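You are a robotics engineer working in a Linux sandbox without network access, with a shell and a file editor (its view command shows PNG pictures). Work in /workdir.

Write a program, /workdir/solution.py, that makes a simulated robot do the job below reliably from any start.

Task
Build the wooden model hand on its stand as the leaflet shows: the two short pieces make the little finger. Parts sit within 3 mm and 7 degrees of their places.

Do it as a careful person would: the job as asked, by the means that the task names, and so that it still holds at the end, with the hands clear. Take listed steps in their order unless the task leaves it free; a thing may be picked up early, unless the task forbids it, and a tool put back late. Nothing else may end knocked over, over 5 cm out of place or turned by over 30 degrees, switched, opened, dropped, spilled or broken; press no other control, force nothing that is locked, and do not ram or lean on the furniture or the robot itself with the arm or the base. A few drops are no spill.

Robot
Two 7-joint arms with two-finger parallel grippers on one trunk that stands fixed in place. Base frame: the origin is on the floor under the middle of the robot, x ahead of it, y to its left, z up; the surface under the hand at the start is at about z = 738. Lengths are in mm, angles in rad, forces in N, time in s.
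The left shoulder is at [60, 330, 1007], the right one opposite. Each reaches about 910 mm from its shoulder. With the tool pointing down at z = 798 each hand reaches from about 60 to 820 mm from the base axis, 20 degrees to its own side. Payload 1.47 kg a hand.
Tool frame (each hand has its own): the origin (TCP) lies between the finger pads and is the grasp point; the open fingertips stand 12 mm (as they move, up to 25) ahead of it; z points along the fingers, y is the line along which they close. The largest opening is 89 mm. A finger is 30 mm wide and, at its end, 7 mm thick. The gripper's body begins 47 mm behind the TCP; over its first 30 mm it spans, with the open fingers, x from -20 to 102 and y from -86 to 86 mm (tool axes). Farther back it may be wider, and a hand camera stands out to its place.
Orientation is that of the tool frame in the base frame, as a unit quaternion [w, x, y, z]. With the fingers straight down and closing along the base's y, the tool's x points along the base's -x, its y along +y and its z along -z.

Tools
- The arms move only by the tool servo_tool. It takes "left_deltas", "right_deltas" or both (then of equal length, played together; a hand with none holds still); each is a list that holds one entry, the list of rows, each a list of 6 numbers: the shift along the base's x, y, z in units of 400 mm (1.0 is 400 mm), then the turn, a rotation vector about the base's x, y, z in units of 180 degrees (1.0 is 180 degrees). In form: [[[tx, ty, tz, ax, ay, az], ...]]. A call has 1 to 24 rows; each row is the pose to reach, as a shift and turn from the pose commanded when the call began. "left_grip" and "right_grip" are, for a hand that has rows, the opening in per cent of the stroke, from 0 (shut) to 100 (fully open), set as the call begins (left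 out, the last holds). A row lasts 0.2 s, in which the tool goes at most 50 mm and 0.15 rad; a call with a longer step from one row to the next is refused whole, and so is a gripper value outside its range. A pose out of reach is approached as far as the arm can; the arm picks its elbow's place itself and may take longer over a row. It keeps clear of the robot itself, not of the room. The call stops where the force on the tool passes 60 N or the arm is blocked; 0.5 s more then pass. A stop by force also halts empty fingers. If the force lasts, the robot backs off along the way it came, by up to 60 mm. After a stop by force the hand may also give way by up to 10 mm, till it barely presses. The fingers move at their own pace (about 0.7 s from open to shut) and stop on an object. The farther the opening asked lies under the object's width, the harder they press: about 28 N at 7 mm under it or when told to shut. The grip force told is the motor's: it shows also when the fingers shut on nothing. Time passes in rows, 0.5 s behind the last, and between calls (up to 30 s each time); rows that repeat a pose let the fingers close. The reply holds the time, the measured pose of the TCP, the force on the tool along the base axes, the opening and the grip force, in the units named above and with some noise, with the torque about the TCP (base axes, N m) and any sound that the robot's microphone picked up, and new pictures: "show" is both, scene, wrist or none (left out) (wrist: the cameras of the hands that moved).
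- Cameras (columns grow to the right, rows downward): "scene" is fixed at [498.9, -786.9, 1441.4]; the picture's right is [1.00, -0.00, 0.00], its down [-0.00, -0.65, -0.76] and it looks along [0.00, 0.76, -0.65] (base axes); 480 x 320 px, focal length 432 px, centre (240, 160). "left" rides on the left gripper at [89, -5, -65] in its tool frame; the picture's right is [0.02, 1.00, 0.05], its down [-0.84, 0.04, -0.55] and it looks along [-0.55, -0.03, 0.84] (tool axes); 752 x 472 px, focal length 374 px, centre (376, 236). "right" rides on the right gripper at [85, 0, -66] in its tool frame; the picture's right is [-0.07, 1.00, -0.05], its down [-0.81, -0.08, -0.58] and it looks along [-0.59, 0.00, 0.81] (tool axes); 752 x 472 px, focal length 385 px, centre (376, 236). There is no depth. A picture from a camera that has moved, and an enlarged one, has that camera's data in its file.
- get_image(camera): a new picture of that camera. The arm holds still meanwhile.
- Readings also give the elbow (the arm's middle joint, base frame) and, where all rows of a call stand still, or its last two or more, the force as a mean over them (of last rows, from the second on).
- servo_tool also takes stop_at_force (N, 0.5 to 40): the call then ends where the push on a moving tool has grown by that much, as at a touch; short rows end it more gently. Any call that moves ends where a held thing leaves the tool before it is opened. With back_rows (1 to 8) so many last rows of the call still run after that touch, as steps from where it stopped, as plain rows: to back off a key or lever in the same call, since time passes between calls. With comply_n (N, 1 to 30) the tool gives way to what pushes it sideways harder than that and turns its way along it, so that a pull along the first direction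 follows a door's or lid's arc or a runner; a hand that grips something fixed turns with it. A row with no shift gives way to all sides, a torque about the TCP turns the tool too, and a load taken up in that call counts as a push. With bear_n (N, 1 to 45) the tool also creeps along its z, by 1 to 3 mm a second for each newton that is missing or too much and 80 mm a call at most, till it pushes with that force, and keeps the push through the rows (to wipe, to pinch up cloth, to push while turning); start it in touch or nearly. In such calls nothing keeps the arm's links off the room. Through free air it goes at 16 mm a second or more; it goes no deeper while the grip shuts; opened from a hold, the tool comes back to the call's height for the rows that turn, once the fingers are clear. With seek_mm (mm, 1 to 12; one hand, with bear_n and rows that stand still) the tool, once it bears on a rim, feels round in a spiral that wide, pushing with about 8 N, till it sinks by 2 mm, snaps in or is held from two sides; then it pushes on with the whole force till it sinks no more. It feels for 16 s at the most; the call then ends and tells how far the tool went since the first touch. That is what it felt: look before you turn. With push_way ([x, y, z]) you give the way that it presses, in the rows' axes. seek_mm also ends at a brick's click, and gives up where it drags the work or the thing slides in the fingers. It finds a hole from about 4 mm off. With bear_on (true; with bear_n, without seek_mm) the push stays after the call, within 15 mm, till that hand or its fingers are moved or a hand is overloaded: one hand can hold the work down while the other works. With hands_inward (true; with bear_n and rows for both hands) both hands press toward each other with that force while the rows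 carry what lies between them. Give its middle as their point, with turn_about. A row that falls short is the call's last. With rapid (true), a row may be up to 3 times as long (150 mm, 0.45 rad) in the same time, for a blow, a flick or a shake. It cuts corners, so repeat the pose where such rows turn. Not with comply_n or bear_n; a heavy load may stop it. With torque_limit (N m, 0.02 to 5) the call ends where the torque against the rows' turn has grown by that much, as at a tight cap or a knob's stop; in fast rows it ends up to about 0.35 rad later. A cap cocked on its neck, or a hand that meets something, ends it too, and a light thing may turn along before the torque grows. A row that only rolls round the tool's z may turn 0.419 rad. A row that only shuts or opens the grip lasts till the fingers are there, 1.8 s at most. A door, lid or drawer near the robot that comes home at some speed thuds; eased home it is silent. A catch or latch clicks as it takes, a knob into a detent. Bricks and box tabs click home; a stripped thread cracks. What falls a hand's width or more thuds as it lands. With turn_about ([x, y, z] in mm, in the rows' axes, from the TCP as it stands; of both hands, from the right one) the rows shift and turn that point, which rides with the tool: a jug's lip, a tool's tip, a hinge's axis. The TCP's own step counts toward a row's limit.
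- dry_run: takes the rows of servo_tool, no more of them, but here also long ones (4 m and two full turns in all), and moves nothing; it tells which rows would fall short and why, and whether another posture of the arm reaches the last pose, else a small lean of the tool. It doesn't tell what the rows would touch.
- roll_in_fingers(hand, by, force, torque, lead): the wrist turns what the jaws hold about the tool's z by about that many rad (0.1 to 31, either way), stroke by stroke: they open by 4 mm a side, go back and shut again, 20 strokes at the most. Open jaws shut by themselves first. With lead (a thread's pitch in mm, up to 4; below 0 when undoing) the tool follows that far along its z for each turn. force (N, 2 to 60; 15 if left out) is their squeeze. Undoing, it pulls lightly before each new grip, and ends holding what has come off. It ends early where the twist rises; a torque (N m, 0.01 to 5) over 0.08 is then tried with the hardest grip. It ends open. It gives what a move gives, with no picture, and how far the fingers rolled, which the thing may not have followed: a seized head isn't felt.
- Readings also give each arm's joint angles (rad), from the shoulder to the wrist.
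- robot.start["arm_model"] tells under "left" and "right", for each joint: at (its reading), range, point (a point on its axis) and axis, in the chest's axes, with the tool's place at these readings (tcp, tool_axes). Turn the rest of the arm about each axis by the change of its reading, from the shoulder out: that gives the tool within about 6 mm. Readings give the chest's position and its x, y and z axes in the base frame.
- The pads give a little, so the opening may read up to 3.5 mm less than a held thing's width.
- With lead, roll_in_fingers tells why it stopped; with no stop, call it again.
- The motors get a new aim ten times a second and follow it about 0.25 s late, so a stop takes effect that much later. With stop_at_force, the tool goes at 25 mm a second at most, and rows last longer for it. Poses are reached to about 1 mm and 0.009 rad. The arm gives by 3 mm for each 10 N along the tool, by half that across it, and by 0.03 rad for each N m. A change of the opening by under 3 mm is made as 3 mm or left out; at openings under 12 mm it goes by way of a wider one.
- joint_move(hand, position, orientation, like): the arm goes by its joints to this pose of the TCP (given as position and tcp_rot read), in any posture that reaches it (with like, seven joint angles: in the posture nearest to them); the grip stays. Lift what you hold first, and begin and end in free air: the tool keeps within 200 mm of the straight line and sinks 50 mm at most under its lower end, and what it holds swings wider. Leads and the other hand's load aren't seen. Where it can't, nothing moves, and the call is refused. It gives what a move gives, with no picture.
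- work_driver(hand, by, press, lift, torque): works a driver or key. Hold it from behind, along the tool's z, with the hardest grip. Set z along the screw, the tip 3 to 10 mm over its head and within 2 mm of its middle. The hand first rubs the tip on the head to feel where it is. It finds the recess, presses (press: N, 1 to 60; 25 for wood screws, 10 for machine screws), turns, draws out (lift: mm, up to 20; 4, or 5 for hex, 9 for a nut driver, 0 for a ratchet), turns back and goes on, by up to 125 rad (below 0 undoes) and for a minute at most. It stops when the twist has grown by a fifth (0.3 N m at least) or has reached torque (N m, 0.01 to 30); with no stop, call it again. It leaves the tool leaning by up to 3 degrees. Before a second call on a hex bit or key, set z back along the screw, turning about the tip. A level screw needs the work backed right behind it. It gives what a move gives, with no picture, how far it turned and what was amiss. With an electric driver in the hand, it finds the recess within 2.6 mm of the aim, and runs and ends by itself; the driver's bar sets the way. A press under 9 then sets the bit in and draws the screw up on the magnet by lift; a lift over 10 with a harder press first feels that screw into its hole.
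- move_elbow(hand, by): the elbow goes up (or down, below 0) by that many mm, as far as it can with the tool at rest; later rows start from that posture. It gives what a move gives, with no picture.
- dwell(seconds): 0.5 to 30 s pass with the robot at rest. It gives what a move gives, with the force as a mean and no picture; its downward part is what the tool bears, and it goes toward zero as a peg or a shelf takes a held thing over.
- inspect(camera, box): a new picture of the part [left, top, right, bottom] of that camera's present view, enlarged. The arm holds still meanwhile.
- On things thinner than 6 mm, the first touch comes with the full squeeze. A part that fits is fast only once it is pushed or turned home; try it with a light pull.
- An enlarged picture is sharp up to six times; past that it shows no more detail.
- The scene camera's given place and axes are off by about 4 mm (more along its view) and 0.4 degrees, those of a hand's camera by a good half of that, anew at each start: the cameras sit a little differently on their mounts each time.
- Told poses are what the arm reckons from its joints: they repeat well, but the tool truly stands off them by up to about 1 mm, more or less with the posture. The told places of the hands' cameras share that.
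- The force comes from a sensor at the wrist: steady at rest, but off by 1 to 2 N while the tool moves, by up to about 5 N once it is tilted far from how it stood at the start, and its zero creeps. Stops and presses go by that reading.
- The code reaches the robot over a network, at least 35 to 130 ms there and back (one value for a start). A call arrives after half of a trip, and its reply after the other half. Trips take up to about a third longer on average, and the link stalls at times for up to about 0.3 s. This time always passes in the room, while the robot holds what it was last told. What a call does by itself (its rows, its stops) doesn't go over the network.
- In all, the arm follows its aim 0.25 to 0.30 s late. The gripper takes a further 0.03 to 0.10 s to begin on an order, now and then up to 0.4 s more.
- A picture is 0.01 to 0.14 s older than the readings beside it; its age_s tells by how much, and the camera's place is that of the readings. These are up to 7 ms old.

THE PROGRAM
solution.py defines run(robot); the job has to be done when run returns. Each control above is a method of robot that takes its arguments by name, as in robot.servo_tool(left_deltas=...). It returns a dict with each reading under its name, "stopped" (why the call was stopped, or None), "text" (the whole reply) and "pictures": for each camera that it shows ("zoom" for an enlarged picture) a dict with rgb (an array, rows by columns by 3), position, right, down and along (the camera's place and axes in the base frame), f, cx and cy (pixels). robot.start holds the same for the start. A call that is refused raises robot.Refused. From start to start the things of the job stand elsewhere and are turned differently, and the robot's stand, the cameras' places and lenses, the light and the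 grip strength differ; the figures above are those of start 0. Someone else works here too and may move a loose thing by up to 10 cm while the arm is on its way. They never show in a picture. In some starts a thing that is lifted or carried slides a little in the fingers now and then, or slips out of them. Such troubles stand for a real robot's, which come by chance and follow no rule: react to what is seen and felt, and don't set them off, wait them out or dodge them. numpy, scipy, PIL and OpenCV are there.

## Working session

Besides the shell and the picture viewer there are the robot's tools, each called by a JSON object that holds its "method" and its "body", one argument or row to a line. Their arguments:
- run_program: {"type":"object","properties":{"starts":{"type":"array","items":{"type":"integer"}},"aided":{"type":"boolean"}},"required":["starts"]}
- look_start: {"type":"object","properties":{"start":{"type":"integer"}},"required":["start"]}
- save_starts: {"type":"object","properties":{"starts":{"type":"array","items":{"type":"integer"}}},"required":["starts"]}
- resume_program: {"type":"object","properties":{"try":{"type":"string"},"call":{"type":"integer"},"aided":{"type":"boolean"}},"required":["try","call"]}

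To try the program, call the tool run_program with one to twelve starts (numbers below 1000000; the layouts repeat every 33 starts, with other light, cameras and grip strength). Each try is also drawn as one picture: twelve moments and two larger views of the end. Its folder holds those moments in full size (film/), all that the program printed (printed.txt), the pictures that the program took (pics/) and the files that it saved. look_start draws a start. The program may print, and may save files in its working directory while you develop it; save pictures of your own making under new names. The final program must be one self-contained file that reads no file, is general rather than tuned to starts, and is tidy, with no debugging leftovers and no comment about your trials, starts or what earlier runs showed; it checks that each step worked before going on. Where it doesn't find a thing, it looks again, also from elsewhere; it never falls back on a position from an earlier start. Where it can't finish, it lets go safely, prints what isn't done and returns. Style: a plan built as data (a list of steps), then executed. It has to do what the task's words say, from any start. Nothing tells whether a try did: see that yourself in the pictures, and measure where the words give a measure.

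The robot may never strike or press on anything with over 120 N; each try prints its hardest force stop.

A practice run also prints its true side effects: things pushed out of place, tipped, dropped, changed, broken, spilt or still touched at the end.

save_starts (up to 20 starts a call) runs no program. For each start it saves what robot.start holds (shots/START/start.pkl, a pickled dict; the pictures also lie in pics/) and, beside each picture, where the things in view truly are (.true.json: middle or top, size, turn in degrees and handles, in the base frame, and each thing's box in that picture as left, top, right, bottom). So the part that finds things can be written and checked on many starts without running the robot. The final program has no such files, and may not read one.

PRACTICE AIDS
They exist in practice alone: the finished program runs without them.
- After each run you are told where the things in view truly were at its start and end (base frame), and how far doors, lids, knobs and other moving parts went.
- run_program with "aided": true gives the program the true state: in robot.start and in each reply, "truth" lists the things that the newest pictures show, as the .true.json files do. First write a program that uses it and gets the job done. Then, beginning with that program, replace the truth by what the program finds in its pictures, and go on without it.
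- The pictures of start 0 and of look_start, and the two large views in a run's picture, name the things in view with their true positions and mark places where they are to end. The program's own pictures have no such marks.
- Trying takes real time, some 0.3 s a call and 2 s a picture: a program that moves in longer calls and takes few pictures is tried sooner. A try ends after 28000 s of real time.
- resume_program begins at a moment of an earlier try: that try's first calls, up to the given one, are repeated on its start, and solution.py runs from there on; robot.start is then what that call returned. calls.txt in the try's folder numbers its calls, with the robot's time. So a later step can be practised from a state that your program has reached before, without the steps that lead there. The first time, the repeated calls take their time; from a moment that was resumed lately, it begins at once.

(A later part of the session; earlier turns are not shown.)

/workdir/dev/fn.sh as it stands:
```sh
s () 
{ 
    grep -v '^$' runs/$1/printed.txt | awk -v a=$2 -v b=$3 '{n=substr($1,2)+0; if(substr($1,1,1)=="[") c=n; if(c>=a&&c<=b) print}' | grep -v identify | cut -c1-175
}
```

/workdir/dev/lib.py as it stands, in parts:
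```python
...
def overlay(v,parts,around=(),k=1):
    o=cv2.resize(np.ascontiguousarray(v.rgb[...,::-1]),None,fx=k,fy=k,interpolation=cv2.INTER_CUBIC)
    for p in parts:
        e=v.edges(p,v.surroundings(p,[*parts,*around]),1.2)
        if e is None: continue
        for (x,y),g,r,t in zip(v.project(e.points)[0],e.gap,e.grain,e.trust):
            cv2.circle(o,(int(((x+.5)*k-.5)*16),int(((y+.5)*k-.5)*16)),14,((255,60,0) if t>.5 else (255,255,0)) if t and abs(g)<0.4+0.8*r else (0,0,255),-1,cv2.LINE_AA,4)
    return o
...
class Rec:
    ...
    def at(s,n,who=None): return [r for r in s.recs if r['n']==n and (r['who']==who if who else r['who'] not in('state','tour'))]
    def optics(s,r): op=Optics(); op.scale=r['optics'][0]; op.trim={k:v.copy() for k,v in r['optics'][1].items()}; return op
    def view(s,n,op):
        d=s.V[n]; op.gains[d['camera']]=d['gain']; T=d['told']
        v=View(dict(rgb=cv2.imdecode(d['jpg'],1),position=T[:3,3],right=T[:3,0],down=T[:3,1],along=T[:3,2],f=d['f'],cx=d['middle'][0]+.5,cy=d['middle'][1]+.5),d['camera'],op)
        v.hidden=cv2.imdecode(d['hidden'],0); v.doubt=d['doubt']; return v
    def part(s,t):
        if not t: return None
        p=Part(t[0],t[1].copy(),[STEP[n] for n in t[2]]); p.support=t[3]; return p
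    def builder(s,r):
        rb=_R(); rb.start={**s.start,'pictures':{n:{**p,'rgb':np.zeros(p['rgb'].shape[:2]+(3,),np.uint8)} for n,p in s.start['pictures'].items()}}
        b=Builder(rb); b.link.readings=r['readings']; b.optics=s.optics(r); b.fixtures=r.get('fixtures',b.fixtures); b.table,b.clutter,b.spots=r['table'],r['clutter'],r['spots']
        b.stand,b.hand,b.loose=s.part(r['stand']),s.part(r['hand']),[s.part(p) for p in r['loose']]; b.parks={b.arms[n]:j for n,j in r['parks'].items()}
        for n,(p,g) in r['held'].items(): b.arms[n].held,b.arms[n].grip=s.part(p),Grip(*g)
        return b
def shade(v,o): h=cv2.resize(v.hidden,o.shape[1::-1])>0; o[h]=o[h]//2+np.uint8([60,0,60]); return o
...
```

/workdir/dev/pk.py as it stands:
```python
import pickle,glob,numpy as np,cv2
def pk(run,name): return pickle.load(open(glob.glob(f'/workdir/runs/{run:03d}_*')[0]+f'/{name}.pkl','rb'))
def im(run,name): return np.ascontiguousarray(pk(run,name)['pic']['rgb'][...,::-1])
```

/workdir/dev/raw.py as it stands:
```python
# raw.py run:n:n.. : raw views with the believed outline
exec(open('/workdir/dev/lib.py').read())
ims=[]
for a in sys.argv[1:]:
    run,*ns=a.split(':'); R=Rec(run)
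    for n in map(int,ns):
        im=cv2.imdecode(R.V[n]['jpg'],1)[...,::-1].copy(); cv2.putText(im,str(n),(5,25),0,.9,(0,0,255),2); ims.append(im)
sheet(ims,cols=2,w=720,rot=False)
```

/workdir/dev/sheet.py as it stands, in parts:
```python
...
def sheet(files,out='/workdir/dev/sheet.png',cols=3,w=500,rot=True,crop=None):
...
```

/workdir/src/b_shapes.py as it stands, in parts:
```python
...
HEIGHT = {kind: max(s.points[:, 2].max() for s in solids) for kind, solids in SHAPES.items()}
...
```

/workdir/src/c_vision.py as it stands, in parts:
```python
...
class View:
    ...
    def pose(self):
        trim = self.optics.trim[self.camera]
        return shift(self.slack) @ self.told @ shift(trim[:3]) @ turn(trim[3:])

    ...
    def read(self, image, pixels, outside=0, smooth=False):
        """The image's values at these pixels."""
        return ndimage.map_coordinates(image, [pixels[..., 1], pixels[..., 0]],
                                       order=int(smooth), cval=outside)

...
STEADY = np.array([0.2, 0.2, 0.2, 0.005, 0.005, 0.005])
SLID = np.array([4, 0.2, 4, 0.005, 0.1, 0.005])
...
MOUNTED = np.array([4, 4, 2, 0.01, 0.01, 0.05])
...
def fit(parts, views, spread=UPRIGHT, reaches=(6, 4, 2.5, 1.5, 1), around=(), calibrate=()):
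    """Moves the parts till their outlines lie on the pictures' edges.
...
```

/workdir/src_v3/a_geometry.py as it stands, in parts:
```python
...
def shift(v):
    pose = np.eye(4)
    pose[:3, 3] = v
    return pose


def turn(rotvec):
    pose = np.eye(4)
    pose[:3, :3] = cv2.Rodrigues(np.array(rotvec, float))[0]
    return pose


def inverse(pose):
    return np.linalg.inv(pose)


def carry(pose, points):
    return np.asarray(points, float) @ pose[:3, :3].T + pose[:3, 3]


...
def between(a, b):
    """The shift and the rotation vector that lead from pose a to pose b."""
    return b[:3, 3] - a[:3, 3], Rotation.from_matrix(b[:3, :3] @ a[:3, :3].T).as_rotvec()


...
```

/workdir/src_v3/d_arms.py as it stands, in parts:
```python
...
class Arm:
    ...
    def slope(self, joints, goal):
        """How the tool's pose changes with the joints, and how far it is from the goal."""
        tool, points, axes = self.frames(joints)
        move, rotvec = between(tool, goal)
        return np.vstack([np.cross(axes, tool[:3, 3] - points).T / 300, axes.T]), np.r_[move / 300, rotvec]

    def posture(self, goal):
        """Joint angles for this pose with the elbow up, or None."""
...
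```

View /workdir/dev/sheet.png

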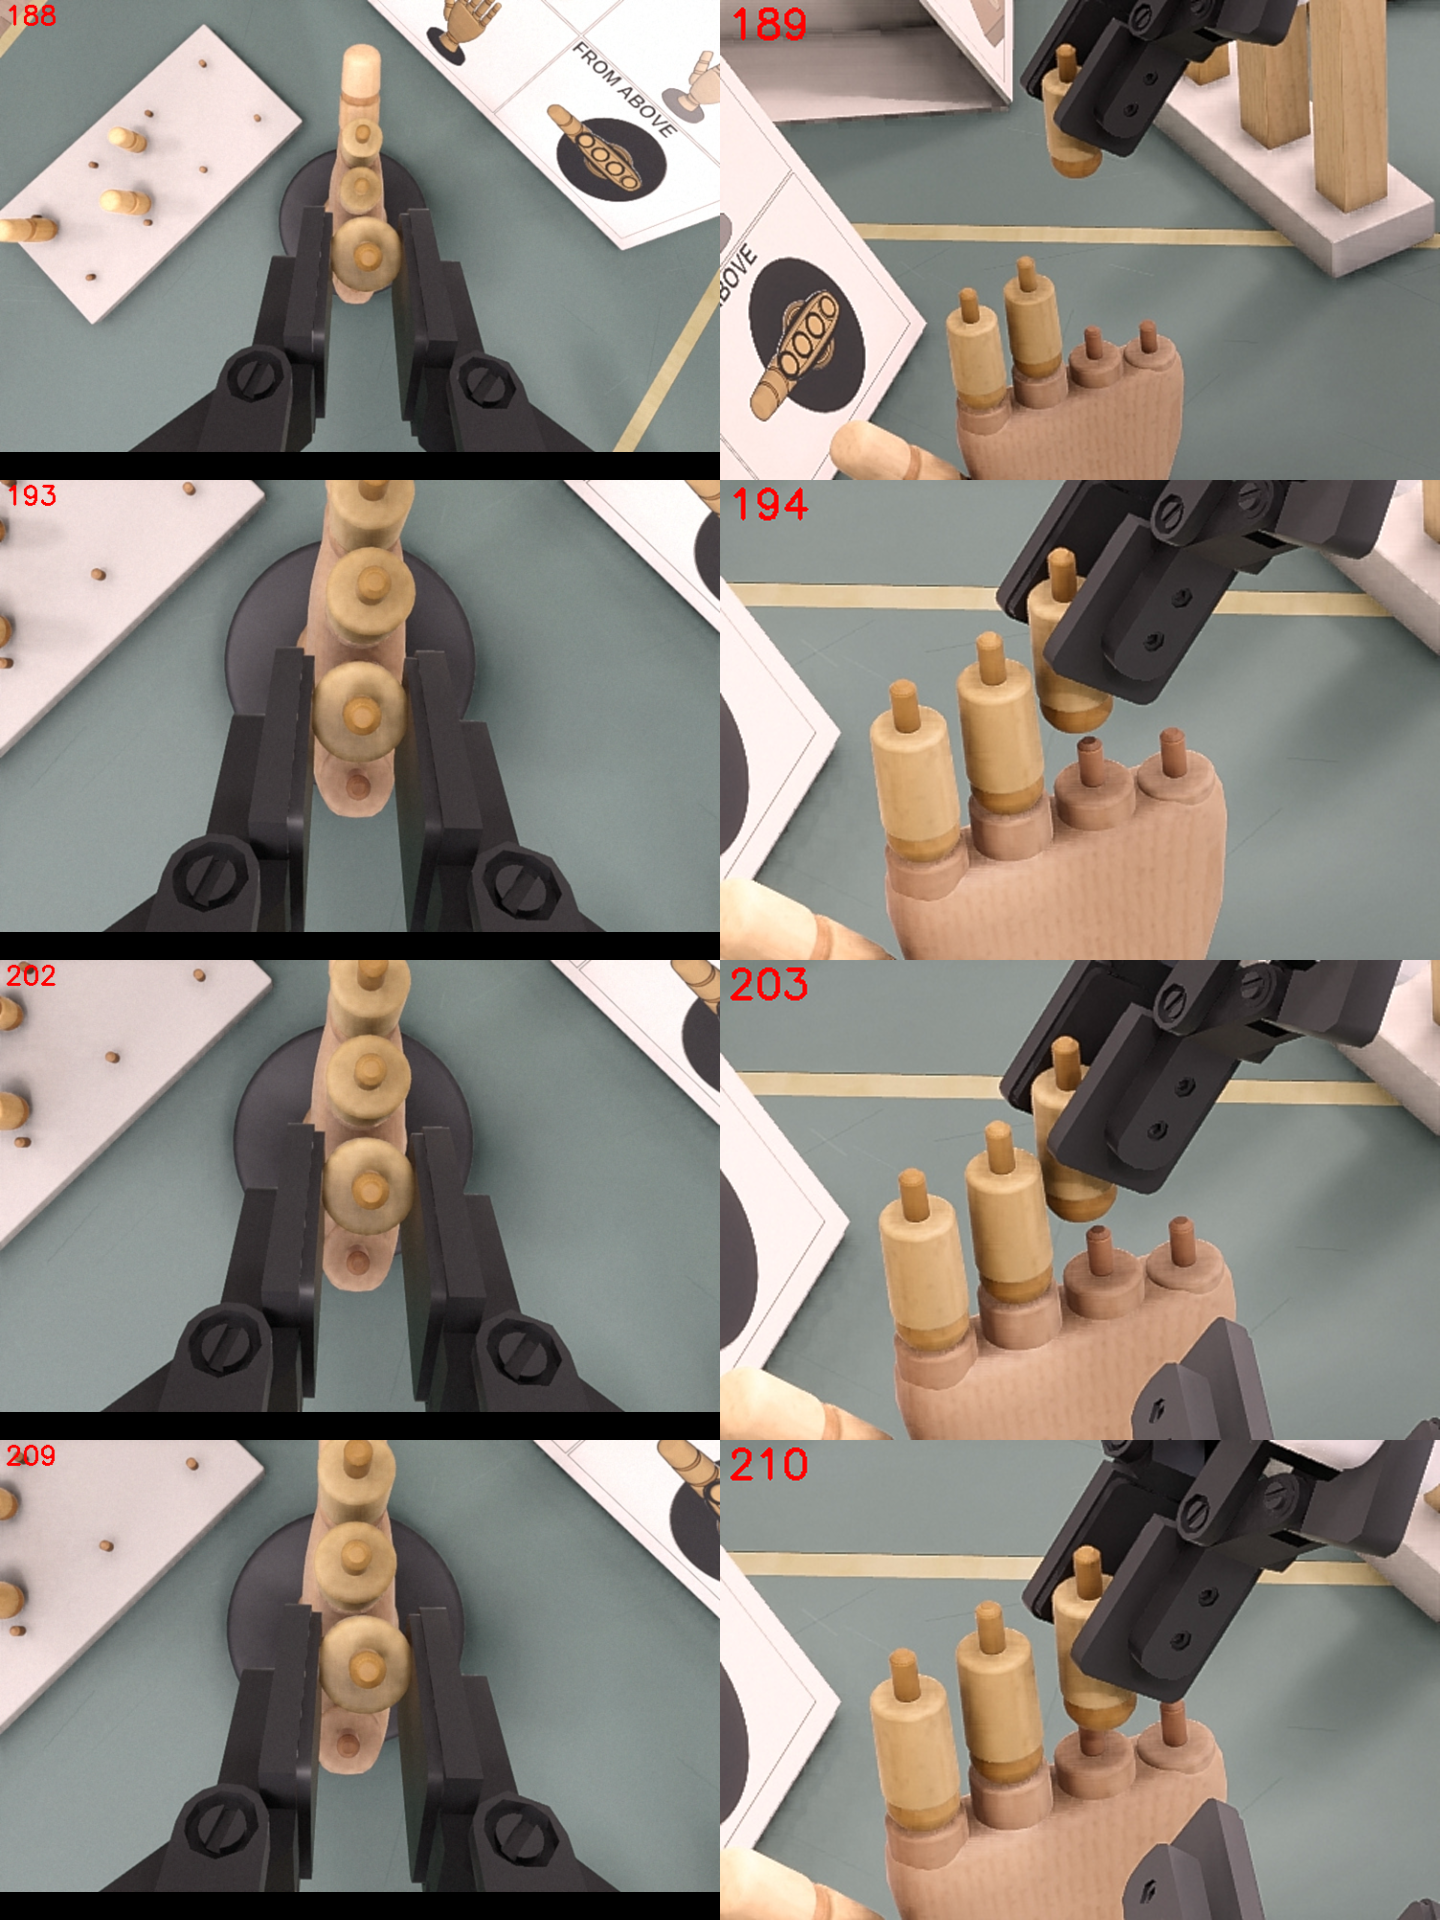

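```bash
cd /workdir && cat src/d_arms.py; sed -n 1,219p src/b_shapes.py | grep -v "^$" | sed -n 60,200p
```

```text
# -------------------------------------------------------------------- arms

STROKE = 88.7
EASY_POSTURE = np.array([0, 0, 0, 1.7, 0, 1.3, 0])
SKEW = np.cross(np.eye(3)[:, None], -np.eye(3))

# A grip's tool pose is given in the frame of the part.
Grip = namedtuple("Grip", "cost tool width")


class Setback(Exception):
    """A step did not go as planned; it may be tried anew."""


class Link:
    """The robot's controls and its latest readings."""

    def __init__(self, robot):
        self.robot = robot
        self.readings = robot.start

    def call(self, control, **arguments):
        try:
            reply = getattr(self.robot, control)(**arguments)
        except self.robot.Refused as refusal:
            raise Setback(f"{control} was refused: {refusal}") from None
        if "left_position" in reply:
            self.readings = reply
        return reply


class Arm:
    """One arm: its readings, its kinematics and its plain moves."""

    def __init__(self, link, name):
        self.link, self.name = link, name
        start = link.robot.start
        model = start["arm_model"][name]
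        chest = np.array(start["chest position"], float)
        self.zero = np.array(model["at"])
        self.limits = np.array(model["range"]) + [0.12, -0.12]
        self.limits[3] = [0.72, 2.75]
        self.points = np.array(model["point"]) + chest
        self.axes = unit(np.array(model["axis"], float))
        self.skews = np.einsum("ji,ikl->jkl", self.axes, SKEW)
        self.tool = shift(model["tcp"] + chest)
        self.tool[:3, :3] = Rotation.from_matrix(np.array(model["tool_axes"]).T).as_matrix()
        self.shoulder = self.points[0]
        self.side = np.sign(self.shoulder[1])
        self.mount = inverse(self.pose) @ camera_pose(start["pictures"][name])
        self.held = None
        self.grip = None
        self.shunned, self.trail = [], []

    @property
    def pose(self):
        w, x, y, z = self.link.readings[f"{self.name}_tcp_rot"]
        pose = shift(self.link.readings[f"{self.name}_position"])
        pose[:3, :3] = Rotation.from_quat([x, y, z, w]).as_matrix()
        return pose

    @property
    def joints(self):
        return np.array(self.link.readings[f"{self.name}_joint angles"], float)

    @property
    def opening(self):
        return self.link.readings[f"{self.name}_opening"]

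    def frames(self, joints):
        """The tool's pose, and a point and the axis of each joint."""
        a = (joints - self.zero)[:, None, None]
        turns = np.eye(3) + np.sin(a) * self.skews + (1 - np.cos(a)) * (self.skews @ self.skews)
        chain = np.tile(np.eye(4), (7, 1, 1))
        chain[:, :3, :3] = turns
        chain[:, :3, 3] = self.points - np.einsum("jkl,jl->jk", turns, self.points)
        for j in range(1, 7):
            chain[j] = chain[j - 1] @ chain[j]
        points = np.einsum("jkl,jl->jk", chain[:, :3, :3], self.points) + chain[:, :3, 3]
        return chain[6] @ self.tool, points, np.einsum("jkl,jl->jk", chain[:, :3, :3], self.axes)

    def skeleton(self, joints):
        """Points along the middle of the links, from the shoulder to the flange."""
        tool, points, _ = self.frames(joints)
        knots = [points[0], points[3], points[4], carry(tool, -250 * Z), carry(tool, -200 * Z)]
        return np.vstack([np.linspace(a, b, n) for a, b, n in zip(knots, knots[1:], (6, 8, 3, 2))])

    def hulls(self):
        """Convex solids that enclose the arm as it stands, each with a margin."""
        hand = [(carry(self.pose, corners(*box)), 1.0 if i < 2 else 3.0)
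                for i, box in enumerate(hand_boxes(self.opening))]
        bones = self.skeleton(self.joints)
        return hand + [(bones[i:i + 2], 62.0) for i in range(len(bones) - 1)]

    def strain(self, tools):
        """A quick cost of one or many poses, from how far the arm stretches and the wrist rolls."""
        x, z, tcp = (tools[..., :3, column] for column in (0, 2, 3))
        out = tcp - 247 * z - self.shoulder
        across = unit(out - np.sum(out * z, -1, keepdims=True) * z)
        stretch = np.linalg.norm(out - 76 * across, axis=-1)
        roll = np.arccos(np.clip(np.sum(unit(across + 0.5 * Z) * x, -1), -1, 1))
        return np.where(stretch > 640, np.inf, (np.maximum(stretch - 540, 0) / 70) ** 2 + 0.15 * roll ** 2)

    def slope(self, joints, goal):
        """How the tool's pose changes with the joints, and how far it is from the goal."""
        tool, points, axes = self.frames(joints)
        move, rotvec = between(tool, goal)
        return np.vstack([np.cross(axes, tool[:3, 3] - points).T / 300, axes.T]), np.r_[move / 300, rotvec]

    def posture(self, goal):
        """Joint angles for this pose with the elbow up, or None."""
        hand = carry(goal, [[0, 0, 20], [100, 0, -80], [0, 0, -200]]) - self.shoulder
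        if np.isinf(self.strain(goal)) or np.hypot(*hand.T[:2]).min() < 150:
            return None
        rest = EASY_POSTURE.copy()
        rest[0] = self.axes[0, 2] * heading(carry(goal, -247 * Z) - self.shoulder)
        joints = rest.copy()
        weights = np.array([0.3, 0, 0.6, 0, 0.15, 0, 0])
        for count in range(40):
            slope, error = self.slope(joints, goal)
            if count > 10 and np.abs(error).max() < 3e-4:
                joints[6] = (joints[6] + np.pi) % (2 * np.pi) - np.pi
                inside = np.all((joints > self.limits[:, 0]) & (joints < self.limits[:, 1]))
                nimble = np.linalg.svd(slope, compute_uv=False)[-1] > 0.04
                shunned = any(np.abs(joints - other).max() < 0.4 for other in self.shunned)
                return joints if inside and nimble and not shunned else None
            solver = np.linalg.solve(slope @ slope.T + 1e-4 * np.eye(6), slope).T
            ease = weights * (rest - joints) * (count < 10)
            step = solver @ (error - slope @ ease) + ease
            joints += step * min(1, 0.6 / max(np.abs(step).max(), 1e-9))
            joints[3] = max(joints[3], 0.55)
        return None

    def withdrawn(self, joints, height, pull):
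        """The nearest posture that has the TCP at least this high, and so much nearer to the trunk."""
        goal = self.frames(joints)[0]
        goal[:3, 3] = [*goal[:2, 3] - pull * unit(goal[:2, 3]), max(goal[2, 3], height)]
        for _ in range(6):
            slope, error = self.slope(joints, goal)
            step = slope.T @ np.linalg.solve(slope @ slope.T + 0.003 * np.eye(6), error)
            joints = np.clip(joints + 0.8 * step, *self.limits.T)
        return joints

    def aimed(self, eye, target, roll=0.0):
        """The tool's pose that has the camera look from the eye at the target."""
        along = unit(target - eye)
        right = unit(np.cross(along, Z + 0.5 * X))
        pose = shift(eye)
        pose[:3, :3] = np.array([right, np.cross(along, right), along]).T
        return pose @ turn(roll * Z) @ inverse(self.mount)

    def lookouts(self, eye, target):
        away = unit((eye - self.shoulder) * [1, 1, 0])
        return (self.aimed(eye + out * away, target, roll) for out in (0, 40, -40, 90, -100) for roll in (0, 0.8, -0.8))

    def hold(self, part, width):
        self.held, self.grip = part, Grip(0, inverse(part.pose) @ self.pose, width)

    def moved(self, reply):
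        """Carries the held part's pose along, and notices if it is gone."""
        if self.held:
            self.held.pose = self.pose @ inverse(self.grip.tool)
            if self.opening < 1.2:
                part, self.held = self.held, None
                raise Setback(f"the {part.kind} is no longer in the fingers")
        return reply["stopped"]

    def servo(self, rows, **options):
        rows = [[float(v) for v in np.r_[move / 400, rotvec / np.pi]] for move, rotvec in rows]
        return self.moved(self.link.call("servo_tool", **{f"{self.name}_deltas": [rows]}, **options))

    def slide(self, goal, pace=20.0, force=None):
        """Goes straight to the goal, by pace mm a row; returns why it stopped, if it did."""
        move, rotvec = between(self.pose, goal)
        if np.linalg.norm(rotvec) < 0.009:
            rotvec = np.zeros(3)
        count = int(np.clip(np.ceil(max(np.linalg.norm(move) / pace,
                                        np.linalg.norm(rotvec) / 0.1)), 1, 23))
        shares = [*np.arange(1, count + 1) / count, 1.0]
        options = {"stop_at_force": force} if force else {}
        return self.servo([(move * s, rotvec * s) for s in shares], **options)

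    def set_opening(self, width):
        percent = float(np.clip(100 * width / STROKE, 0, 100))
        self.servo([(np.zeros(3), np.zeros(3))] * 3, **{f"{self.name}_grip": percent})

    def swing(self, joints, halvings=2):
        """Goes by the joints to this posture, in shorter legs if the robot refuses a long one."""
        goal = self.frames(joints)[0]
        x, y, z, w = Rotation.from_matrix(goal[:3, :3]).as_quat().tolist()
        self.trail = [*self.trail[-5:], self.joints, joints]
        try:
            reply = self.link.call("joint_move", hand=self.name, position=goal[:3, 3].tolist(),
                                   orientation=[w, x, y, z], like=joints.tolist())
        except Setback:
            if not halvings:
                raise
            self.swing((self.joints + joints) / 2, halvings - 1)
            self.swing(joints, halvings - 1)
            return
        stopped = self.moved(reply)
        if distance(self.pose, goal) > 10:
            raise Setback(f"the {self.name} arm fell short: {stopped}")


    "long tip": fingertip(8.6, 24.8, 49.1),
    "short tip": fingertip(7.5, 18.5, 36.2),
}
HEIGHT = {kind: max(s.points[:, 2].max() for s in solids) for kind, solids in SHAPES.items()}
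RADIUS = {kind: max(s.points[:, 1].max() for s in solids) for kind, solids in SHAPES.items()}
def sampled(solids, step=2.5):
    """Points on a shape's skin, and a few in its wood and in the air around it."""
    points = np.vstack([solid.points for solid in solids])
    grid = lattice(points.min(0) - 9, points.max(0) + 9, step)
    height, normal = np.full(len(grid), np.inf), np.zeros_like(grid)
    wooden = np.zeros(len(grid), bool)
    for solid in solids:
        faces = ConvexHull(solid.points).equations
        near = np.flatnonzero(np.all((grid > solid.points.min(0) - 9)
                                     & (grid < solid.points.max(0) + 9), 1))
        over = np.float32(grid[near]) @ np.float32(faces[:, :3].T) + np.float32(faces[:, 3])
        closer = over.max(1) < height[near]
        height[near[closer]] = over.max(1)[closer]
        normal[near[closer]] = faces[over.argmax(1)[closer], :3]
        wooden[near[closer]] = solid.look != "dark"
    shell = np.abs(height) < 0.5 * step
    some = np.random.default_rng(0).permutation
    return (grid[shell] - height[shell, None] * normal[shell],
            some(grid[wooden & (height < -1)])[:150],
            some(grid[wooden & (height > 4) & (height < 9)])[:200])
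SKIN, INSIDE, AROUND = (dict(zip(SHAPES, clouds)) for clouds in zip(*map(sampled, SHAPES.values())))
AROUND["stand"] = AROUND["stand"][AROUND["stand"][:, 2] < 36]  # the palm may be on it
BOX = {kind: np.array([[skin.min(0), skin.max(0)]]) for kind, skin in SKIN.items()}
PIECES = ("thumb", "long joint", "short joint", "long tip", "short tip")
class Part:
    """A part of the kit where it is believed to be, with the pieces that are built onto it."""
    def __init__(self, kind, pose, built=()):
        self.kind = kind
        self.pose = pose
        self.built = list(built)
        self.support = self.evidence = self.merit = 0.0
    @property
    def upright(self):
        return self.pose[2, 2] > 0.7
    @property
    def missing(self):
        """Whether the pictures show its outline's place, but not the outline."""
        return self.support < 0.28 and self.evidence < -8
    def copy(self):
        return Part(self.kind, self.pose, self.built)
    def members(self):
        return [(self.kind, np.eye(4))] + [(step.kind, step.seat) for step in self.built]
    def solids(self, scale):
        """Its solids in the base frame, without the pegs that pieces cover."""
        taken = np.array([carry(step.seat, 7 * Z) for step in self.built]).reshape(-1, 3)
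        solids = [(carry(seat, points), look) for kind, seat in self.members() for points, look in SHAPES[kind]]
        return [Solid(carry(self.pose, scale * points), look) for points, look in solids
                if look != "peg" or np.all(np.linalg.norm(taken - points.mean(0), axis=1) > 2)]
    def points(self, clouds, scale):
        return np.vstack([carry(self.pose, scale * carry(seat, clouds[kind]))
                          for kind, seat in self.members()])
    def middle(self, scale):
        return carry(self.pose, HEIGHT[self.kind] * scale / 2 * Z)
    def sphere(self, scale):
        """The middle and the radius of what a close-up of it should show."""
        return self.middle(scale), 15 + 0.6 * HEIGHT[self.kind]
    def seat(self, step, scale):
        """The pose in which the step's part sits on this one."""
        return self.pose @ shift((scale - 1) * step.seat[:3, 3]) @ step.seat
# ---------------------------------------------------------------- the plan
Step = namedtuple("Step", "name kind seat")
PLAN = [
    Step("palm", "palm", SEATS["wrist"]),
    Step("thumb", "thumb", SEATS["thumb"]),
    Step("index finger's joint", "long joint", SEATS["index"]),
    Step("middle finger's joint", "long joint", SEATS["middle"]),
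    Step("ring finger's joint", "long joint", SEATS["ring"]),
    Step("little finger's joint", "short joint", SEATS["little"]),
    Step("index finger's tip", "long tip", SEATS["index"] @ SEATS["long joint"]),
    Step("middle finger's tip", "long tip", SEATS["middle"] @ SEATS["long joint"]),
    Step("ring finger's tip", "long tip", SEATS["ring"] @ SEATS["long joint"]),
    Step("little finger's tip", "short tip", SEATS["little"] @ SEATS["short joint"]),
]
# ----------------------------------------------------- shape of the gripper
def finger_reach(opening):
    """How far the fingertips stand ahead of the TCP."""
    return np.sqrt(55.0 ** 2 - (opening / 2 - 8.7) ** 2) - 30.0
def finger_boxes(opening):
    """Pads, ribs and links of both fingers as (low, high) corners in the tool frame."""
    y, tip = opening / 2, finger_reach(opening)
    one = np.array([
        [[-15.5, y, tip - 40], [15.5, y + 7, tip]],
        [[-8, y + 2, tip - 50], [8, y + 14, tip - 9]],
        [[-15, min(y + 4, 20), -50], [15, y + 17, tip - 40]],
        [[-7, y + 14, -50], [7, y + 30, tip - 45]],
    ])
    other = one.copy()
    other[:, :, 1] = -one[:, ::-1, 1]
    return np.stack([one, other], 1).reshape(-1, 2, 3)
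BODY_BOXES = np.array([
    [[-22, -52, -85], [22, 52, -47]],
    [[-37, -52, -160], [37, 52, -85]],
    [[-58, -18, -122], [-32, 18, -84]],
    [[70, -21, -104], [114, 21, -60]],
    [[30, -15, -135], [95, 15, -90]],
    [[-45, -45, -260], [45, 45, -160]],
], float)
@functools.lru_cache
def hand_boxes(opening):
    wide = opening / 2 + 42
    return np.vstack([finger_boxes(opening), [[[-10, -wide, -88], [10, wide, -42]]], BODY_BOXES])
```

```bash
cd /workdir && cat > dev/t11.py <<'E'
# t11.py run:n:n : many starts for the slid fit
import os; os.environ['OMP_NUM_THREADS']=os.environ['OPENBLAS_NUM_THREADS']='1'
exec(open('/workdir/dev/lib.py').read()); cv2.setNumThreads(1)
ims=[]
for a in sys.argv[1:]:
  run,*ns=a.split(':'); R=Rec(run)
  for n in map(int,ns):
    r=R.at(n,'sight')[0]; op=R.optics(r); V=[R.view(k,op) for k in r['views']]; A=[R.part(p) for p in r['around']]; out=[]
    P0=R.part(r['before'][0]); h=HEIGHT[P0.kind]*op.scale
    for foot,top,dz in [(None,0,0),*itertools.product((-6,-3,0,3,6),(-3,0,3),(-4,0,4))]:
      P=[R.part(p) for p in r['before']]
      if foot is not None: P[0].pose=P[0].pose@shift([foot,0,dz])@turn((top-foot)/h*Y)
      fit(P,V,[STEADY if foot is None else SLID,MOUNTED],(3,2,1.5,1,1),A)
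      D=inverse(P0.pose)@P[0].pose
      out.append((P[0].evidence,P[0].support,D[0,3],carry(D,h*Z)[0],D[2,3],np.degrees(D[0,2]),P[1].support,P[1].evidence,*(between(r['before'][1][1],P[1].pose)[0]@P0.pose[:3,:3]),P,[v.slack for v in V]))
    print(run,n,P0.kind,'  ev sup foot top dz tilt | base sup ev dxyz'); print('   steady',np.array(out[0][:-2]))
    out.sort(key=lambda o:-o[0])
    for o in out[:4]: print('         ',np.array(o[:-2]))
    for v,s in zip(V,out[0][-1]): v.slack=s; ims.append(shade(v,overlay(v,out[0][-2],A)))
sheet(ims,cols=3,w=480,rot=False)
E
(python3 dev/t11.py 022_start290:255:260:265:269:301 > /tmp/a.txt &  python3 dev/t11.py 022_start296:194:199:337:341:346; wait; cat /tmp/a.txt)
```

```text
022_start296 194 long joint   ev sup foot top dz tilt | base sup ev dxyz
   steady [ 10.53   0.5   -0.07  -0.16  -0.02  -0.12   0.87 508.96  -0.66   0.56  -0.82]
          [ 17.73   0.58   0.84  -0.26   2.71  -1.37   0.87 513.42  -0.77   0.56  -0.98]
          [ 13.33   0.52   1.24  -0.24   2.75  -1.84   0.87 512.47  -0.75   0.56  -0.97]
          [ 10.58   0.5    0.02  -0.52  -0.75  -0.66   0.87 506.45  -0.78   0.58  -0.97]
          [ 10.53   0.5   -0.07  -0.16  -0.02  -0.12   0.87 508.96  -0.66   0.56  -0.82]
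022_start296 199 long joint   ev sup foot top dz tilt | base sup ev dxyz
   steady [ -1.19   0.36  -0.19  -0.29  -0.01  -0.12   0.9  431.32   0.03   0.2   -0.23]
          [ -1.03   0.36  -0.84  -0.7   -0.45   0.18   0.9  432.4   -0.2    0.24  -0.36]
          [ -1.19   0.36  -0.19  -0.29  -0.01  -0.12   0.9  431.32   0.03   0.2   -0.23]
          [ -1.69   0.36  -0.49  -0.78  -0.65  -0.37   0.9  428.96  -0.2    0.24  -0.39]
          [ -1.81   0.35  -3.31  -0.07   5.51   4.03   0.9  442.81  -0.22   0.15  -0.42]
022_start296 337 long tip   ev sup foot top dz tilt | base sup ev dxyz
   steady [ 27.77   0.72  -0.07  -0.05   0.07   0.03   0.88 427.39   0.29  -0.56  -0.93]
          [ 31.02   0.71  -1.72  -0.04  -0.08   2.     0.88 425.36   0.21  -0.69  -0.3 ]
          [ 30.59   0.71  -1.67  -0.06  -0.08   1.91   0.88 425.23   0.21  -0.69  -0.33]
          [ 29.37   0.72  -1.59   0.11   0.47   2.02   0.88 427.     0.19  -0.59   0.01]
          [ 29.11   0.7   -1.6    0.     0.05   1.91   0.88 426.41   0.2   -0.67  -0.25]
022_start296 341 long tip   ev sup foot top dz tilt | base sup ev dxyz
   steady [ 26.57   0.76  -0.03  -0.1    0.13  -0.09   0.89 512.4    0.17  -0.18  -1.06]
          [ 35.22   0.83  -1.76   0.61   2.78   2.82   0.89 514.8   -0.02   0.26   1.34]
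          [ 34.94   0.83  -1.7    0.58   2.73   2.71   0.89 514.77  -0.02   0.26   1.32]
          [ 34.63   0.83  -1.69   0.52   2.53   2.62   0.89 514.78  -0.02   0.24   1.15]
          [ 34.25   0.83  -1.76   0.6    2.77   2.8    0.89 514.89  -0.03   0.26   1.32]
022_start296 346 long tip   ev sup foot top dz tilt | base sup ev dxyz
   steady [ 33.69   0.87  -0.11  -0.08   0.02   0.04   0.9  447.81   0.19  -0.02   0.23]
          [ 36.2    0.88  -0.39   0.07   1.03   0.54   0.9  452.12  -0.03   0.3    1.34]
          [ 35.93   0.87  -0.39   0.11   1.16   0.59   0.9  452.09  -0.04   0.33   1.46]
          [ 35.8    0.86  -0.34   0.04   0.98   0.45   0.9  450.05  -0.02   0.26   1.25]
          [ 35.59   0.88  -0.37   0.12   1.25   0.59   0.9  452.89  -0.04   0.34   1.51]
022_start290 255 long tip   ev sup foot top dz tilt | base sup ev dxyz
   steady [ 38.48   0.86  -0.05  -0.06   0.01  -0.02   0.82 291.13   0.55   0.17   0.67]
          [ 38.48   0.86  -0.05  -0.06   0.01  -0.02   0.82 291.13   0.55   0.17   0.67]
          [ 35.86   0.82   0.27  -0.2    0.64  -0.5    0.82 295.17   0.95  -0.34   1.06]
          [ 34.75   0.81   0.54  -0.14   0.99  -0.73   0.82 298.     1.31  -0.77   1.22]
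          [ 33.     0.79   0.99  -0.19   1.15  -1.28   0.84 304.58   1.7   -1.17   1.21]
022_start290 260 long tip   ev sup foot top dz tilt | base sup ev dxyz
   steady [ 14.79   0.63  -0.01  -0.1    0.07  -0.1    0.84 261.75   0.99  -0.59  -0.75]
          [ 15.37   0.64   1.45  -0.33   0.63  -1.92   0.84 261.21   0.83  -0.33   0.09]
          [ 14.79   0.63  -0.01  -0.1    0.07  -0.1    0.84 261.75   0.99  -0.59  -0.75]
          [ 14.51   0.63  -0.02  -0.08   1.    -0.06   0.84 261.03   0.81  -0.38   0.2 ]
          [ 14.41   0.63  -0.47  -0.06   1.14   0.44   0.84 263.21   0.77  -0.31   0.36]
022_start290 265 long tip   ev sup foot top dz tilt | base sup ev dxyz
   steady [ 25.85   0.71   0.05  -0.06   0.05  -0.11   0.84 301.3   -0.93   2.22  -0.81]
          [ 31.82   0.78   4.57  -0.06   2.91  -5.02   0.85 315.86   0.65   0.43   0.42]
          [ 31.73   0.79   4.52  -0.07   2.87  -4.98   0.85 315.27   0.65   0.43   0.38]
          [ 31.2    0.78   4.58  -0.03   3.09  -5.     0.85 315.66   0.63   0.45   0.55]
          [ 31.19   0.79   4.26   0.04   3.18  -4.58   0.85 316.04   0.59   0.5    0.74]
022_start290 269 long tip   ev sup foot top dz tilt | base sup ev dxyz
   steady [ 31.84   0.82   0.02  -0.09   0.07  -0.12   0.85 304.24   0.14  -0.5   -0.41]
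          [ 35.51   0.86  -1.23   0.14   1.05   1.48   0.85 301.12  -0.3   -0.01   0.92]
          [ 35.48   0.86  -1.18   0.15   1.1    1.45   0.85 300.69  -0.29  -0.02   0.95]
          [ 35.38   0.86   1.1    0.07   1.86  -1.12   0.85 305.29   0.49  -0.96   0.88]
          [ 34.39   0.85   1.21   0.13   2.17  -1.17   0.84 300.31   0.55  -1.     1.15]
022_start290 301 long tip   ev sup foot top dz tilt | base sup ev dxyz
   steady [ 36.17   0.84  -0.3   -0.07  -0.04   0.25   0.84 291.58  -0.2    0.09   0.39]
          [ 40.45   0.89  -1.04  -0.43  -1.13   0.66   0.84 290.54  -0.62   0.36  -0.45]
          [ 40.12   0.9   -1.04  -0.51  -1.4    0.57   0.84 290.44  -0.64   0.38  -0.69]
          [ 39.51   0.89  -1.03  -0.49  -1.35   0.59   0.84 292.07  -0.62   0.37  -0.65]
          [ 39.34   0.89  -1.03  -0.44  -1.17   0.63   0.84 291.54  -0.63   0.36  -0.49]
```

```bash
cd /workdir && cat > dev/t12.py <<'E'
exec(open('/workdir/dev/lib.py').read())
for a in sys.argv[1:]:
  run,cam,lo,hi=a.split(':'); R=Rec(run); prev=None
  st=[r for r in R.recs if r['who']=='state' and r['n']<=int(hi)][-1]; b=R.builder(st); arm=b.arms[cam]
  for n in sorted(R.V):
    d=R.V[n]
    if int(lo)<=n<=int(hi) and d['camera']==cam:
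      T=d['told']@inverse(arm.mount); j=arm.posture(T)
      print(run,n,T[:3,3],np.degrees(between(prev,T)[1]) if prev is not None else '',j, None if j is None else np.linalg.svd(arm.slope(j,T)[0],compute_uv=False)[-1].round(3)); prev=T
E
python3 dev/t12.py 022_start296:right:183:216 022_start296:left:330:360 022_start290:right:248:306; ls runs/022_start296 runs/022_start296/pics | head -20
```

```text
022_start296 183 [597.72 160.35 777.34]  [ 0.42  0.9   0.39  1.65  0.32 -0.01 -0.79] 0.273
022_start296 188 [ 564.83 -121.18  980.57] [ -0.29  -0.29 -39.87] [ 0.38 -0.08  0.    2.42 -0.18  0.11  0.2 ] 0.116
022_start296 193 [ 563.82 -119.74  913.75] [0.06 0.59 0.19] [ 0.49  0.08 -0.19  2.44 -0.54 -0.08  0.51] 0.042
022_start296 198 [ 563.95 -120.28  913.74] [-0.07 -0.08  0.  ] [ 0.5   0.08 -0.19  2.44 -0.56 -0.08  0.52] 0.042
022_start296 202 [ 568.83 -123.85  918.29] [ 0.06 -0.42 -0.31] [ 0.47  0.08 -0.17  2.43 -0.53 -0.08  0.49] 0.042
022_start296 205 [ 565.67 -120.81  913.8 ] [-0.01  0.59  0.39] [ 0.49  0.08 -0.17  2.44 -0.46 -0.08  0.43] 0.042
022_start296 209 [ 567.54 -123.45  917.91] [ 0.24 -0.69 -0.66] [ 0.49  0.08 -0.2   2.43 -0.59 -0.08  0.55] 0.041
022_start296 212 [ 564.74 -121.2   914.36] [-0.03  0.43  0.29] [ 0.51  0.08 -0.21  2.44 -0.54 -0.08  0.52] 0.041
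022_start296 331 [537.03  38.58 795.09]  [ 0.59  0.46 -0.03  2.41  0.05 -0.43 -0.  ] 0.213
022_start296 335 [ 619.91  -93.13 1021.18] [  0.23  -0.06 -54.83] [ 0.44  0.51  0.09  1.4   0.66  0.92 -1.3 ] 0.302
022_start296 339 [ 619.82  -93.01 1021.28] [ 0.   -0.01  0.03] [ 0.44  0.51  0.09  1.4   0.66  0.92 -1.3 ] 0.302
022_start296 344 [620.14 -92.12 954.98] [-3.06  0.   -0.27] [ 0.42  0.55  0.12  1.52  0.81  0.79 -1.49] 0.322
022_start296 352 [618.03 -92.28 946.18] [ 0.23  0.27 -0.26] [ 0.42  0.56  0.12  1.53  0.81  0.78 -1.5 ] 0.323
022_start296 355 [617.98 -92.21 946.3 ] [ 0.04  0.03 -0.01] [ 0.42  0.56  0.12  1.53  0.81  0.78 -1.5 ] 0.323
022_start290 248 [509.07 105.83 807.19]  [ 0.74  0.55  0.03  2.17 -0.   -0.28 -0.02] 0.213
022_start290 254 [ 721.96  -63.99 1044.8 ] [ -0.19   0.2  -26.66] [ 0.4   0.37 -0.02  1.64 -0.09  0.44  0.14] 0.304
022_start290 259 [722.99 -65.69 982.11] [ 0.    0.04 -0.01] [ 0.4   0.43 -0.03  1.73 -0.11  0.29  0.15] 0.264
022_start290 264 [723.26 -66.26 982.39] [ 0.01 -0.04 -0.02] [ 0.4   0.43 -0.03  1.73 -0.11  0.29  0.15] 0.264
022_start290 268 [722.24 -65.88 981.2 ] [ 0.65 -0.2   0.03] [ 0.4   0.43 -0.02  1.74 -0.09  0.27  0.14] 0.257
022_start290 275 [722.05 -67.74 978.1 ] [0.4  0.51 0.27] [ 0.39  0.43 -0.02  1.75 -0.06  0.27  0.11] 0.258
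022_start290 278 [722.04 -67.73 978.1 ] [0.   0.01 0.  ] [ 0.39  0.43 -0.02  1.75 -0.06  0.27  0.11] 0.258
022_start290 282 [723.82 -69.24 978.79] [-0.7   3.63  0.13] [ 0.38  0.45 -0.    1.68 -0.02  0.38  0.07] 0.305
022_start290 286 [723.7  -69.25 978.8 ] [-0.    0.01 -0.  ] [ 0.38  0.45 -0.    1.68 -0.02  0.38  0.07] 0.305
022_start290 293 [723.7  -71.01 977.91] [ 1.03 -0.43  0.69] [0.37 0.44 0.01 1.7  0.03 0.36 0.02] 0.294
022_start290 296 [723.68 -71.   977.91] [0.01 0.01 0.  ] [0.37 0.44 0.01 1.7  0.03 0.36 0.02] 0.294
022_start290 300 [726.44 -70.05 977.5 ] [ 0.23  0.46 -0.05] [0.36 0.46 0.01 1.68 0.04 0.37 0.01] 0.302
022_start290 303 [726.44 -70.05 977.5 ] [ 0. -0.  0.] [0.36 0.46 0.01 1.68 0.04 0.37 0.01] 0.302
runs/022_start296:
calls.txt
film
film.png
printed.txt
rec.pkl
solution.pyls: cannot access 'runs/022_start296/pics': No such file or directory
```

```bash
cd /workdir && python3 dev/raw.py 022_start290:248:254:263:265:267:269:274:276; source dev/fn.sh; s 022_start293 100 140 | cut -c1-200 | grep -v "slid"; s 022_start292 118 150 | cut -c1-200;  s 022_start286 340 380 | cut -c1-200 | grep -v slid
```

```text
[103 t207 c91]   sight lrs palm 0.83 e185 d[ 0.8 -0.4 -0.1] r[ 0.4 -0.3  0.2] stand 0.85 e331 d[-1.5  0.5  0.2] r[ 0.1 -0.1 -1.2]
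[108 t211 c92]   sight lrs palm 0.81 e149 d[ 0.6 -0.2  0.1] r[-0.1 -0.2  0.2] stand 0.87 e275 d[ 0.1 -0.4 -0.1] r[-0.2  0.  -2.2]
[112 t213 c92]   sight lrs palm 0.80 e146 d[ 0.1 -0.4  0. ] r[-0.1  0.  -0. ] stand 0.86 e269 d[0.3 0.1 0.4] r[-0.   0.  -0.4]
[112 t213 c92]   above [ 0.44 19.02  0.01] [-0.6, 0.0, -0.7]
[114 t217 c92]   STOP servo_tool 9 stopped in row 8 (right hand): the force on the tool changed by as much as was asked; the commanded pose now lies on the row's line, as far 
[115 t232 c92]   STOP servo_tool None stopped in row 2 (right hand): it sank and bears again, or is held from two sides; the commanded pose is now the measured one
[115 t232 c92]   SEEK ["right joints allow a turn about the tool's z of: [2.094, -4.887]", 'the right tool went since the first touch: [-2.8, 3.8, -6.4]', 'stopped in row 2 (r
[116 t234 c92]   STOP servo_tool 12 stopped in row 5 (right hand): the force on the tool changed by as much as was asked; the commanded pose now lies on the row's line, as far
[116 t234 c92]   home [4.41 7.4  0.07] [-0.9, -0.4, 1.0]
[120 t235 c93]   sight lrs palm 0.79 e144 d[ 1.  -0.6  0.1] r[-0.4 -0.9  0.2] stand 0.87 e269 d[-0.2 -0.2  0. ] r[ 0.  -0.  -0.4]
[122 t251 c103]   watch left True [411. -17. 861.]
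[125 t251 c104]   sight lrs palm 0.83 e226 d[ 1.2 -1.3  0. ] r[-1.2 -1.4  0.3] stand 0.85 e249 d[-0.1 -0.1  0.3] r[0.  0.1 0.9]
[129 t253 c104]   sight lrs palm 0.87 e237 d[ 0.4 -0.2 -0.1] r[-0.1 -0.4 -0. ] stand 0.86 e263 d[ 0.1 -0.2  0. ] r[ 0.1 -0.1  1.4]
[130 t254 c104]   watch left True [411. -20. 862.]
[133 t254 c105]   sight lrs palm 0.86 e239 d[ 0.4 -0.2 -0. ] r[-0.1 -0.4 -0. ] stand 0.86 e265 d[ 0.1 -0.2 -0.1] r[ 0.1 -0.1  0.7]
[133 t254 c105]   above [ 0.21 18.85  0.02] [-0.5, 0.0, -0.4]
[135 t258 c105]   STOP servo_tool 9 stopped in row 7 (right hand): the force on the tool changed by as much as was asked; the commanded pose now lies on the row's line, as far
[136 t264 c105]   STOP servo_tool None stopped in row 2 (right hand): it sank and bears again, or is held from two sides; the commanded pose is now the measured one
[136 t264 c105]   SEEK ["right joints allow a turn about the tool's z of: [1.92, -4.887]", 'the right tool went since the first touch: [-0.5, -1.1, -13.7]', 'stopped in row 2 
[136 t264 c105]   home [0.35 0.23 0.04] [-0.7, 0.1, 0.2]
[127 t231 c65]   pick l long joint 0.89 e45 d[-0.1  0.2 -0.3] r[-0.  0. -0.]
[129 t235 c65]  PUT index finger's joint open -0.5 cost 0.4 tcp[716.7 -58.1 896.4] z[ 0.33 -0.55 -0.76] x [ 0.4 -0.7  0.6]
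[133 t237 c66]   sight lrs long joint 0.85 e53 d[ 0.1  0.  -0. ] r[ 0.  0. -0.] palm 0.92 e373 d[-0.2 -0.1 -0.7] r[ 0.  0. -0.]
[138 t242 c66]   sight lrs long joint 0.80 e40 d[ 0.1 -0.   0.1] r[-0.1 -0.1  0. ] palm 0.90 e352 d[-0.3 -0.2 -0.5] r[-0.1  0.  -0.1]
[138 t242 c66]   above [ 0.41 15.16  0.  ] [0.5, 0.2, 0.4]
[140 t247 c66]   STOP servo_tool 9 stopped in row 10 (left hand): the force on the tool changed by as much as was asked; the commanded pose now lies on the row's line, as far 
[141 t265 c66]   SEEK ["left joints allow a turn about the tool's z of: [2.967, -4.363]", 'the left tool went since the first touch: [-1.3, 1.3, -5.2]']
[141 t265 c66]   home [ 2.07 -1.34  0.03] [0.4, 1.1, 7.8]
[146 t269 c67]   sits lrs long joint 0.90 e119 d[ 0.1 -0.1  1. ] r[ 0.1  0.2 -0. ] palm 0.92 e425 d[-0.2  0.5  1.3] r[ 0.2 -0.1 -0.7]
[146 t269 c68] CHOOSE middle finger's joint right [ 744. -214.  741.] cost 0.6+0.0+1.2 tcp[-16.1   0.   36.4] z[ 0.64 -0.   -0.77] to [ 713. -105.  902.]
[347 t466 c150]   pick l long tip 0.92 e58 d[ 0.   0.  -0.8] r[-0. -0.  0.]
[349 t470 c151]  PUT index finger's tip open -0.4 cost 0.9 tcp[666.5 100.6 952.3] z[ 0.26 -0.22 -0.94] x [ 0.7 -0.6  0.3]
[353 t471 c151]   sight lrs long tip 0.73 e32 d[-0.   0.3  0.2] r[ 0. -0.  0.] palm 0.53 e127 d[-0.   0.5 -0.3] r[-0.1  0.1 -0.1]
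[354 t476 c154]   watch right True [602. -71. 979.]
[357 t476 c155]   sight lrs long tip 0.73 e34 d[-0.   0.4  0.2] r[ 0. -0.  0.] palm 0.62 e231 d[-0.2 -0.1  0.7] r[-0.   0.  -0.2]
[362 t484 c158]   sight lrs long tip 0.62 e20 d[-0.1  0.2  0.1] r[-0.   0.1 -0. ] palm 0.56 e136 d[ 0.   1.5 -1.2] r[ 0.1 -0.1 -0.8]
[362 t484 c161]   watch right True [601. -72. 979.]
[365 t484 c162]   sight lrs long tip 0.63 e20 d[-0.1  0.2  0.1] r[-0.   0.1 -0. ] palm 0.58 e151 d[-0.2  1.1 -1.1] r[ 0.  -0.  -0.5]
[365 t484 c165]   above [ 0.59 17.23  0.  ] [-0.8, -0.2, -0.2]
[367 t495 c165]   STOP servo_tool 9 stopped in row 9 (left hand): the force on the tool changed by as much as was asked; the commanded pose now lies on the row's line, as far 
[368 t513 c165]   SEEK ["left joints allow a turn about the tool's z of: [3.142, -3.84]", 'the left tool went since the first touch: [-1.3, 1.0, -0.2]']
[368 t513 c165]   home [ 0.8  13.06  0.02] [-0.4, -0.1, 7.7]
[372 t514 c165]   sight lrs long tip 0.60 e17 d[-0.   0.2  0.1] r[-0.1  0.   0. ] palm 0.53 e109 d[0.1 0.3 0. ] r[-0.   0.2 -0.8]
[372 t514 c168]   watch right True [601. -72. 979.]
[375 t514 c169]   sight lrs long tip 0.60 e17 d[-0.   0.2  0.1] r[-0.1  0.   0. ] palm 0.54 e123 d[0.1 0.4 0. ] r[ 0.   0.2 -0.8]
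[379 t522 c172]   sight lrs long tip 0.64 e20 d[0.  0.1 0. ] r[-0.1 -0.   0. ] palm 0.54 e120 d[0.  0.  0.3] r[ 0.2  0.3 -0.1]
[380 t526 c175]   watch right True [597. -70. 979.]
```

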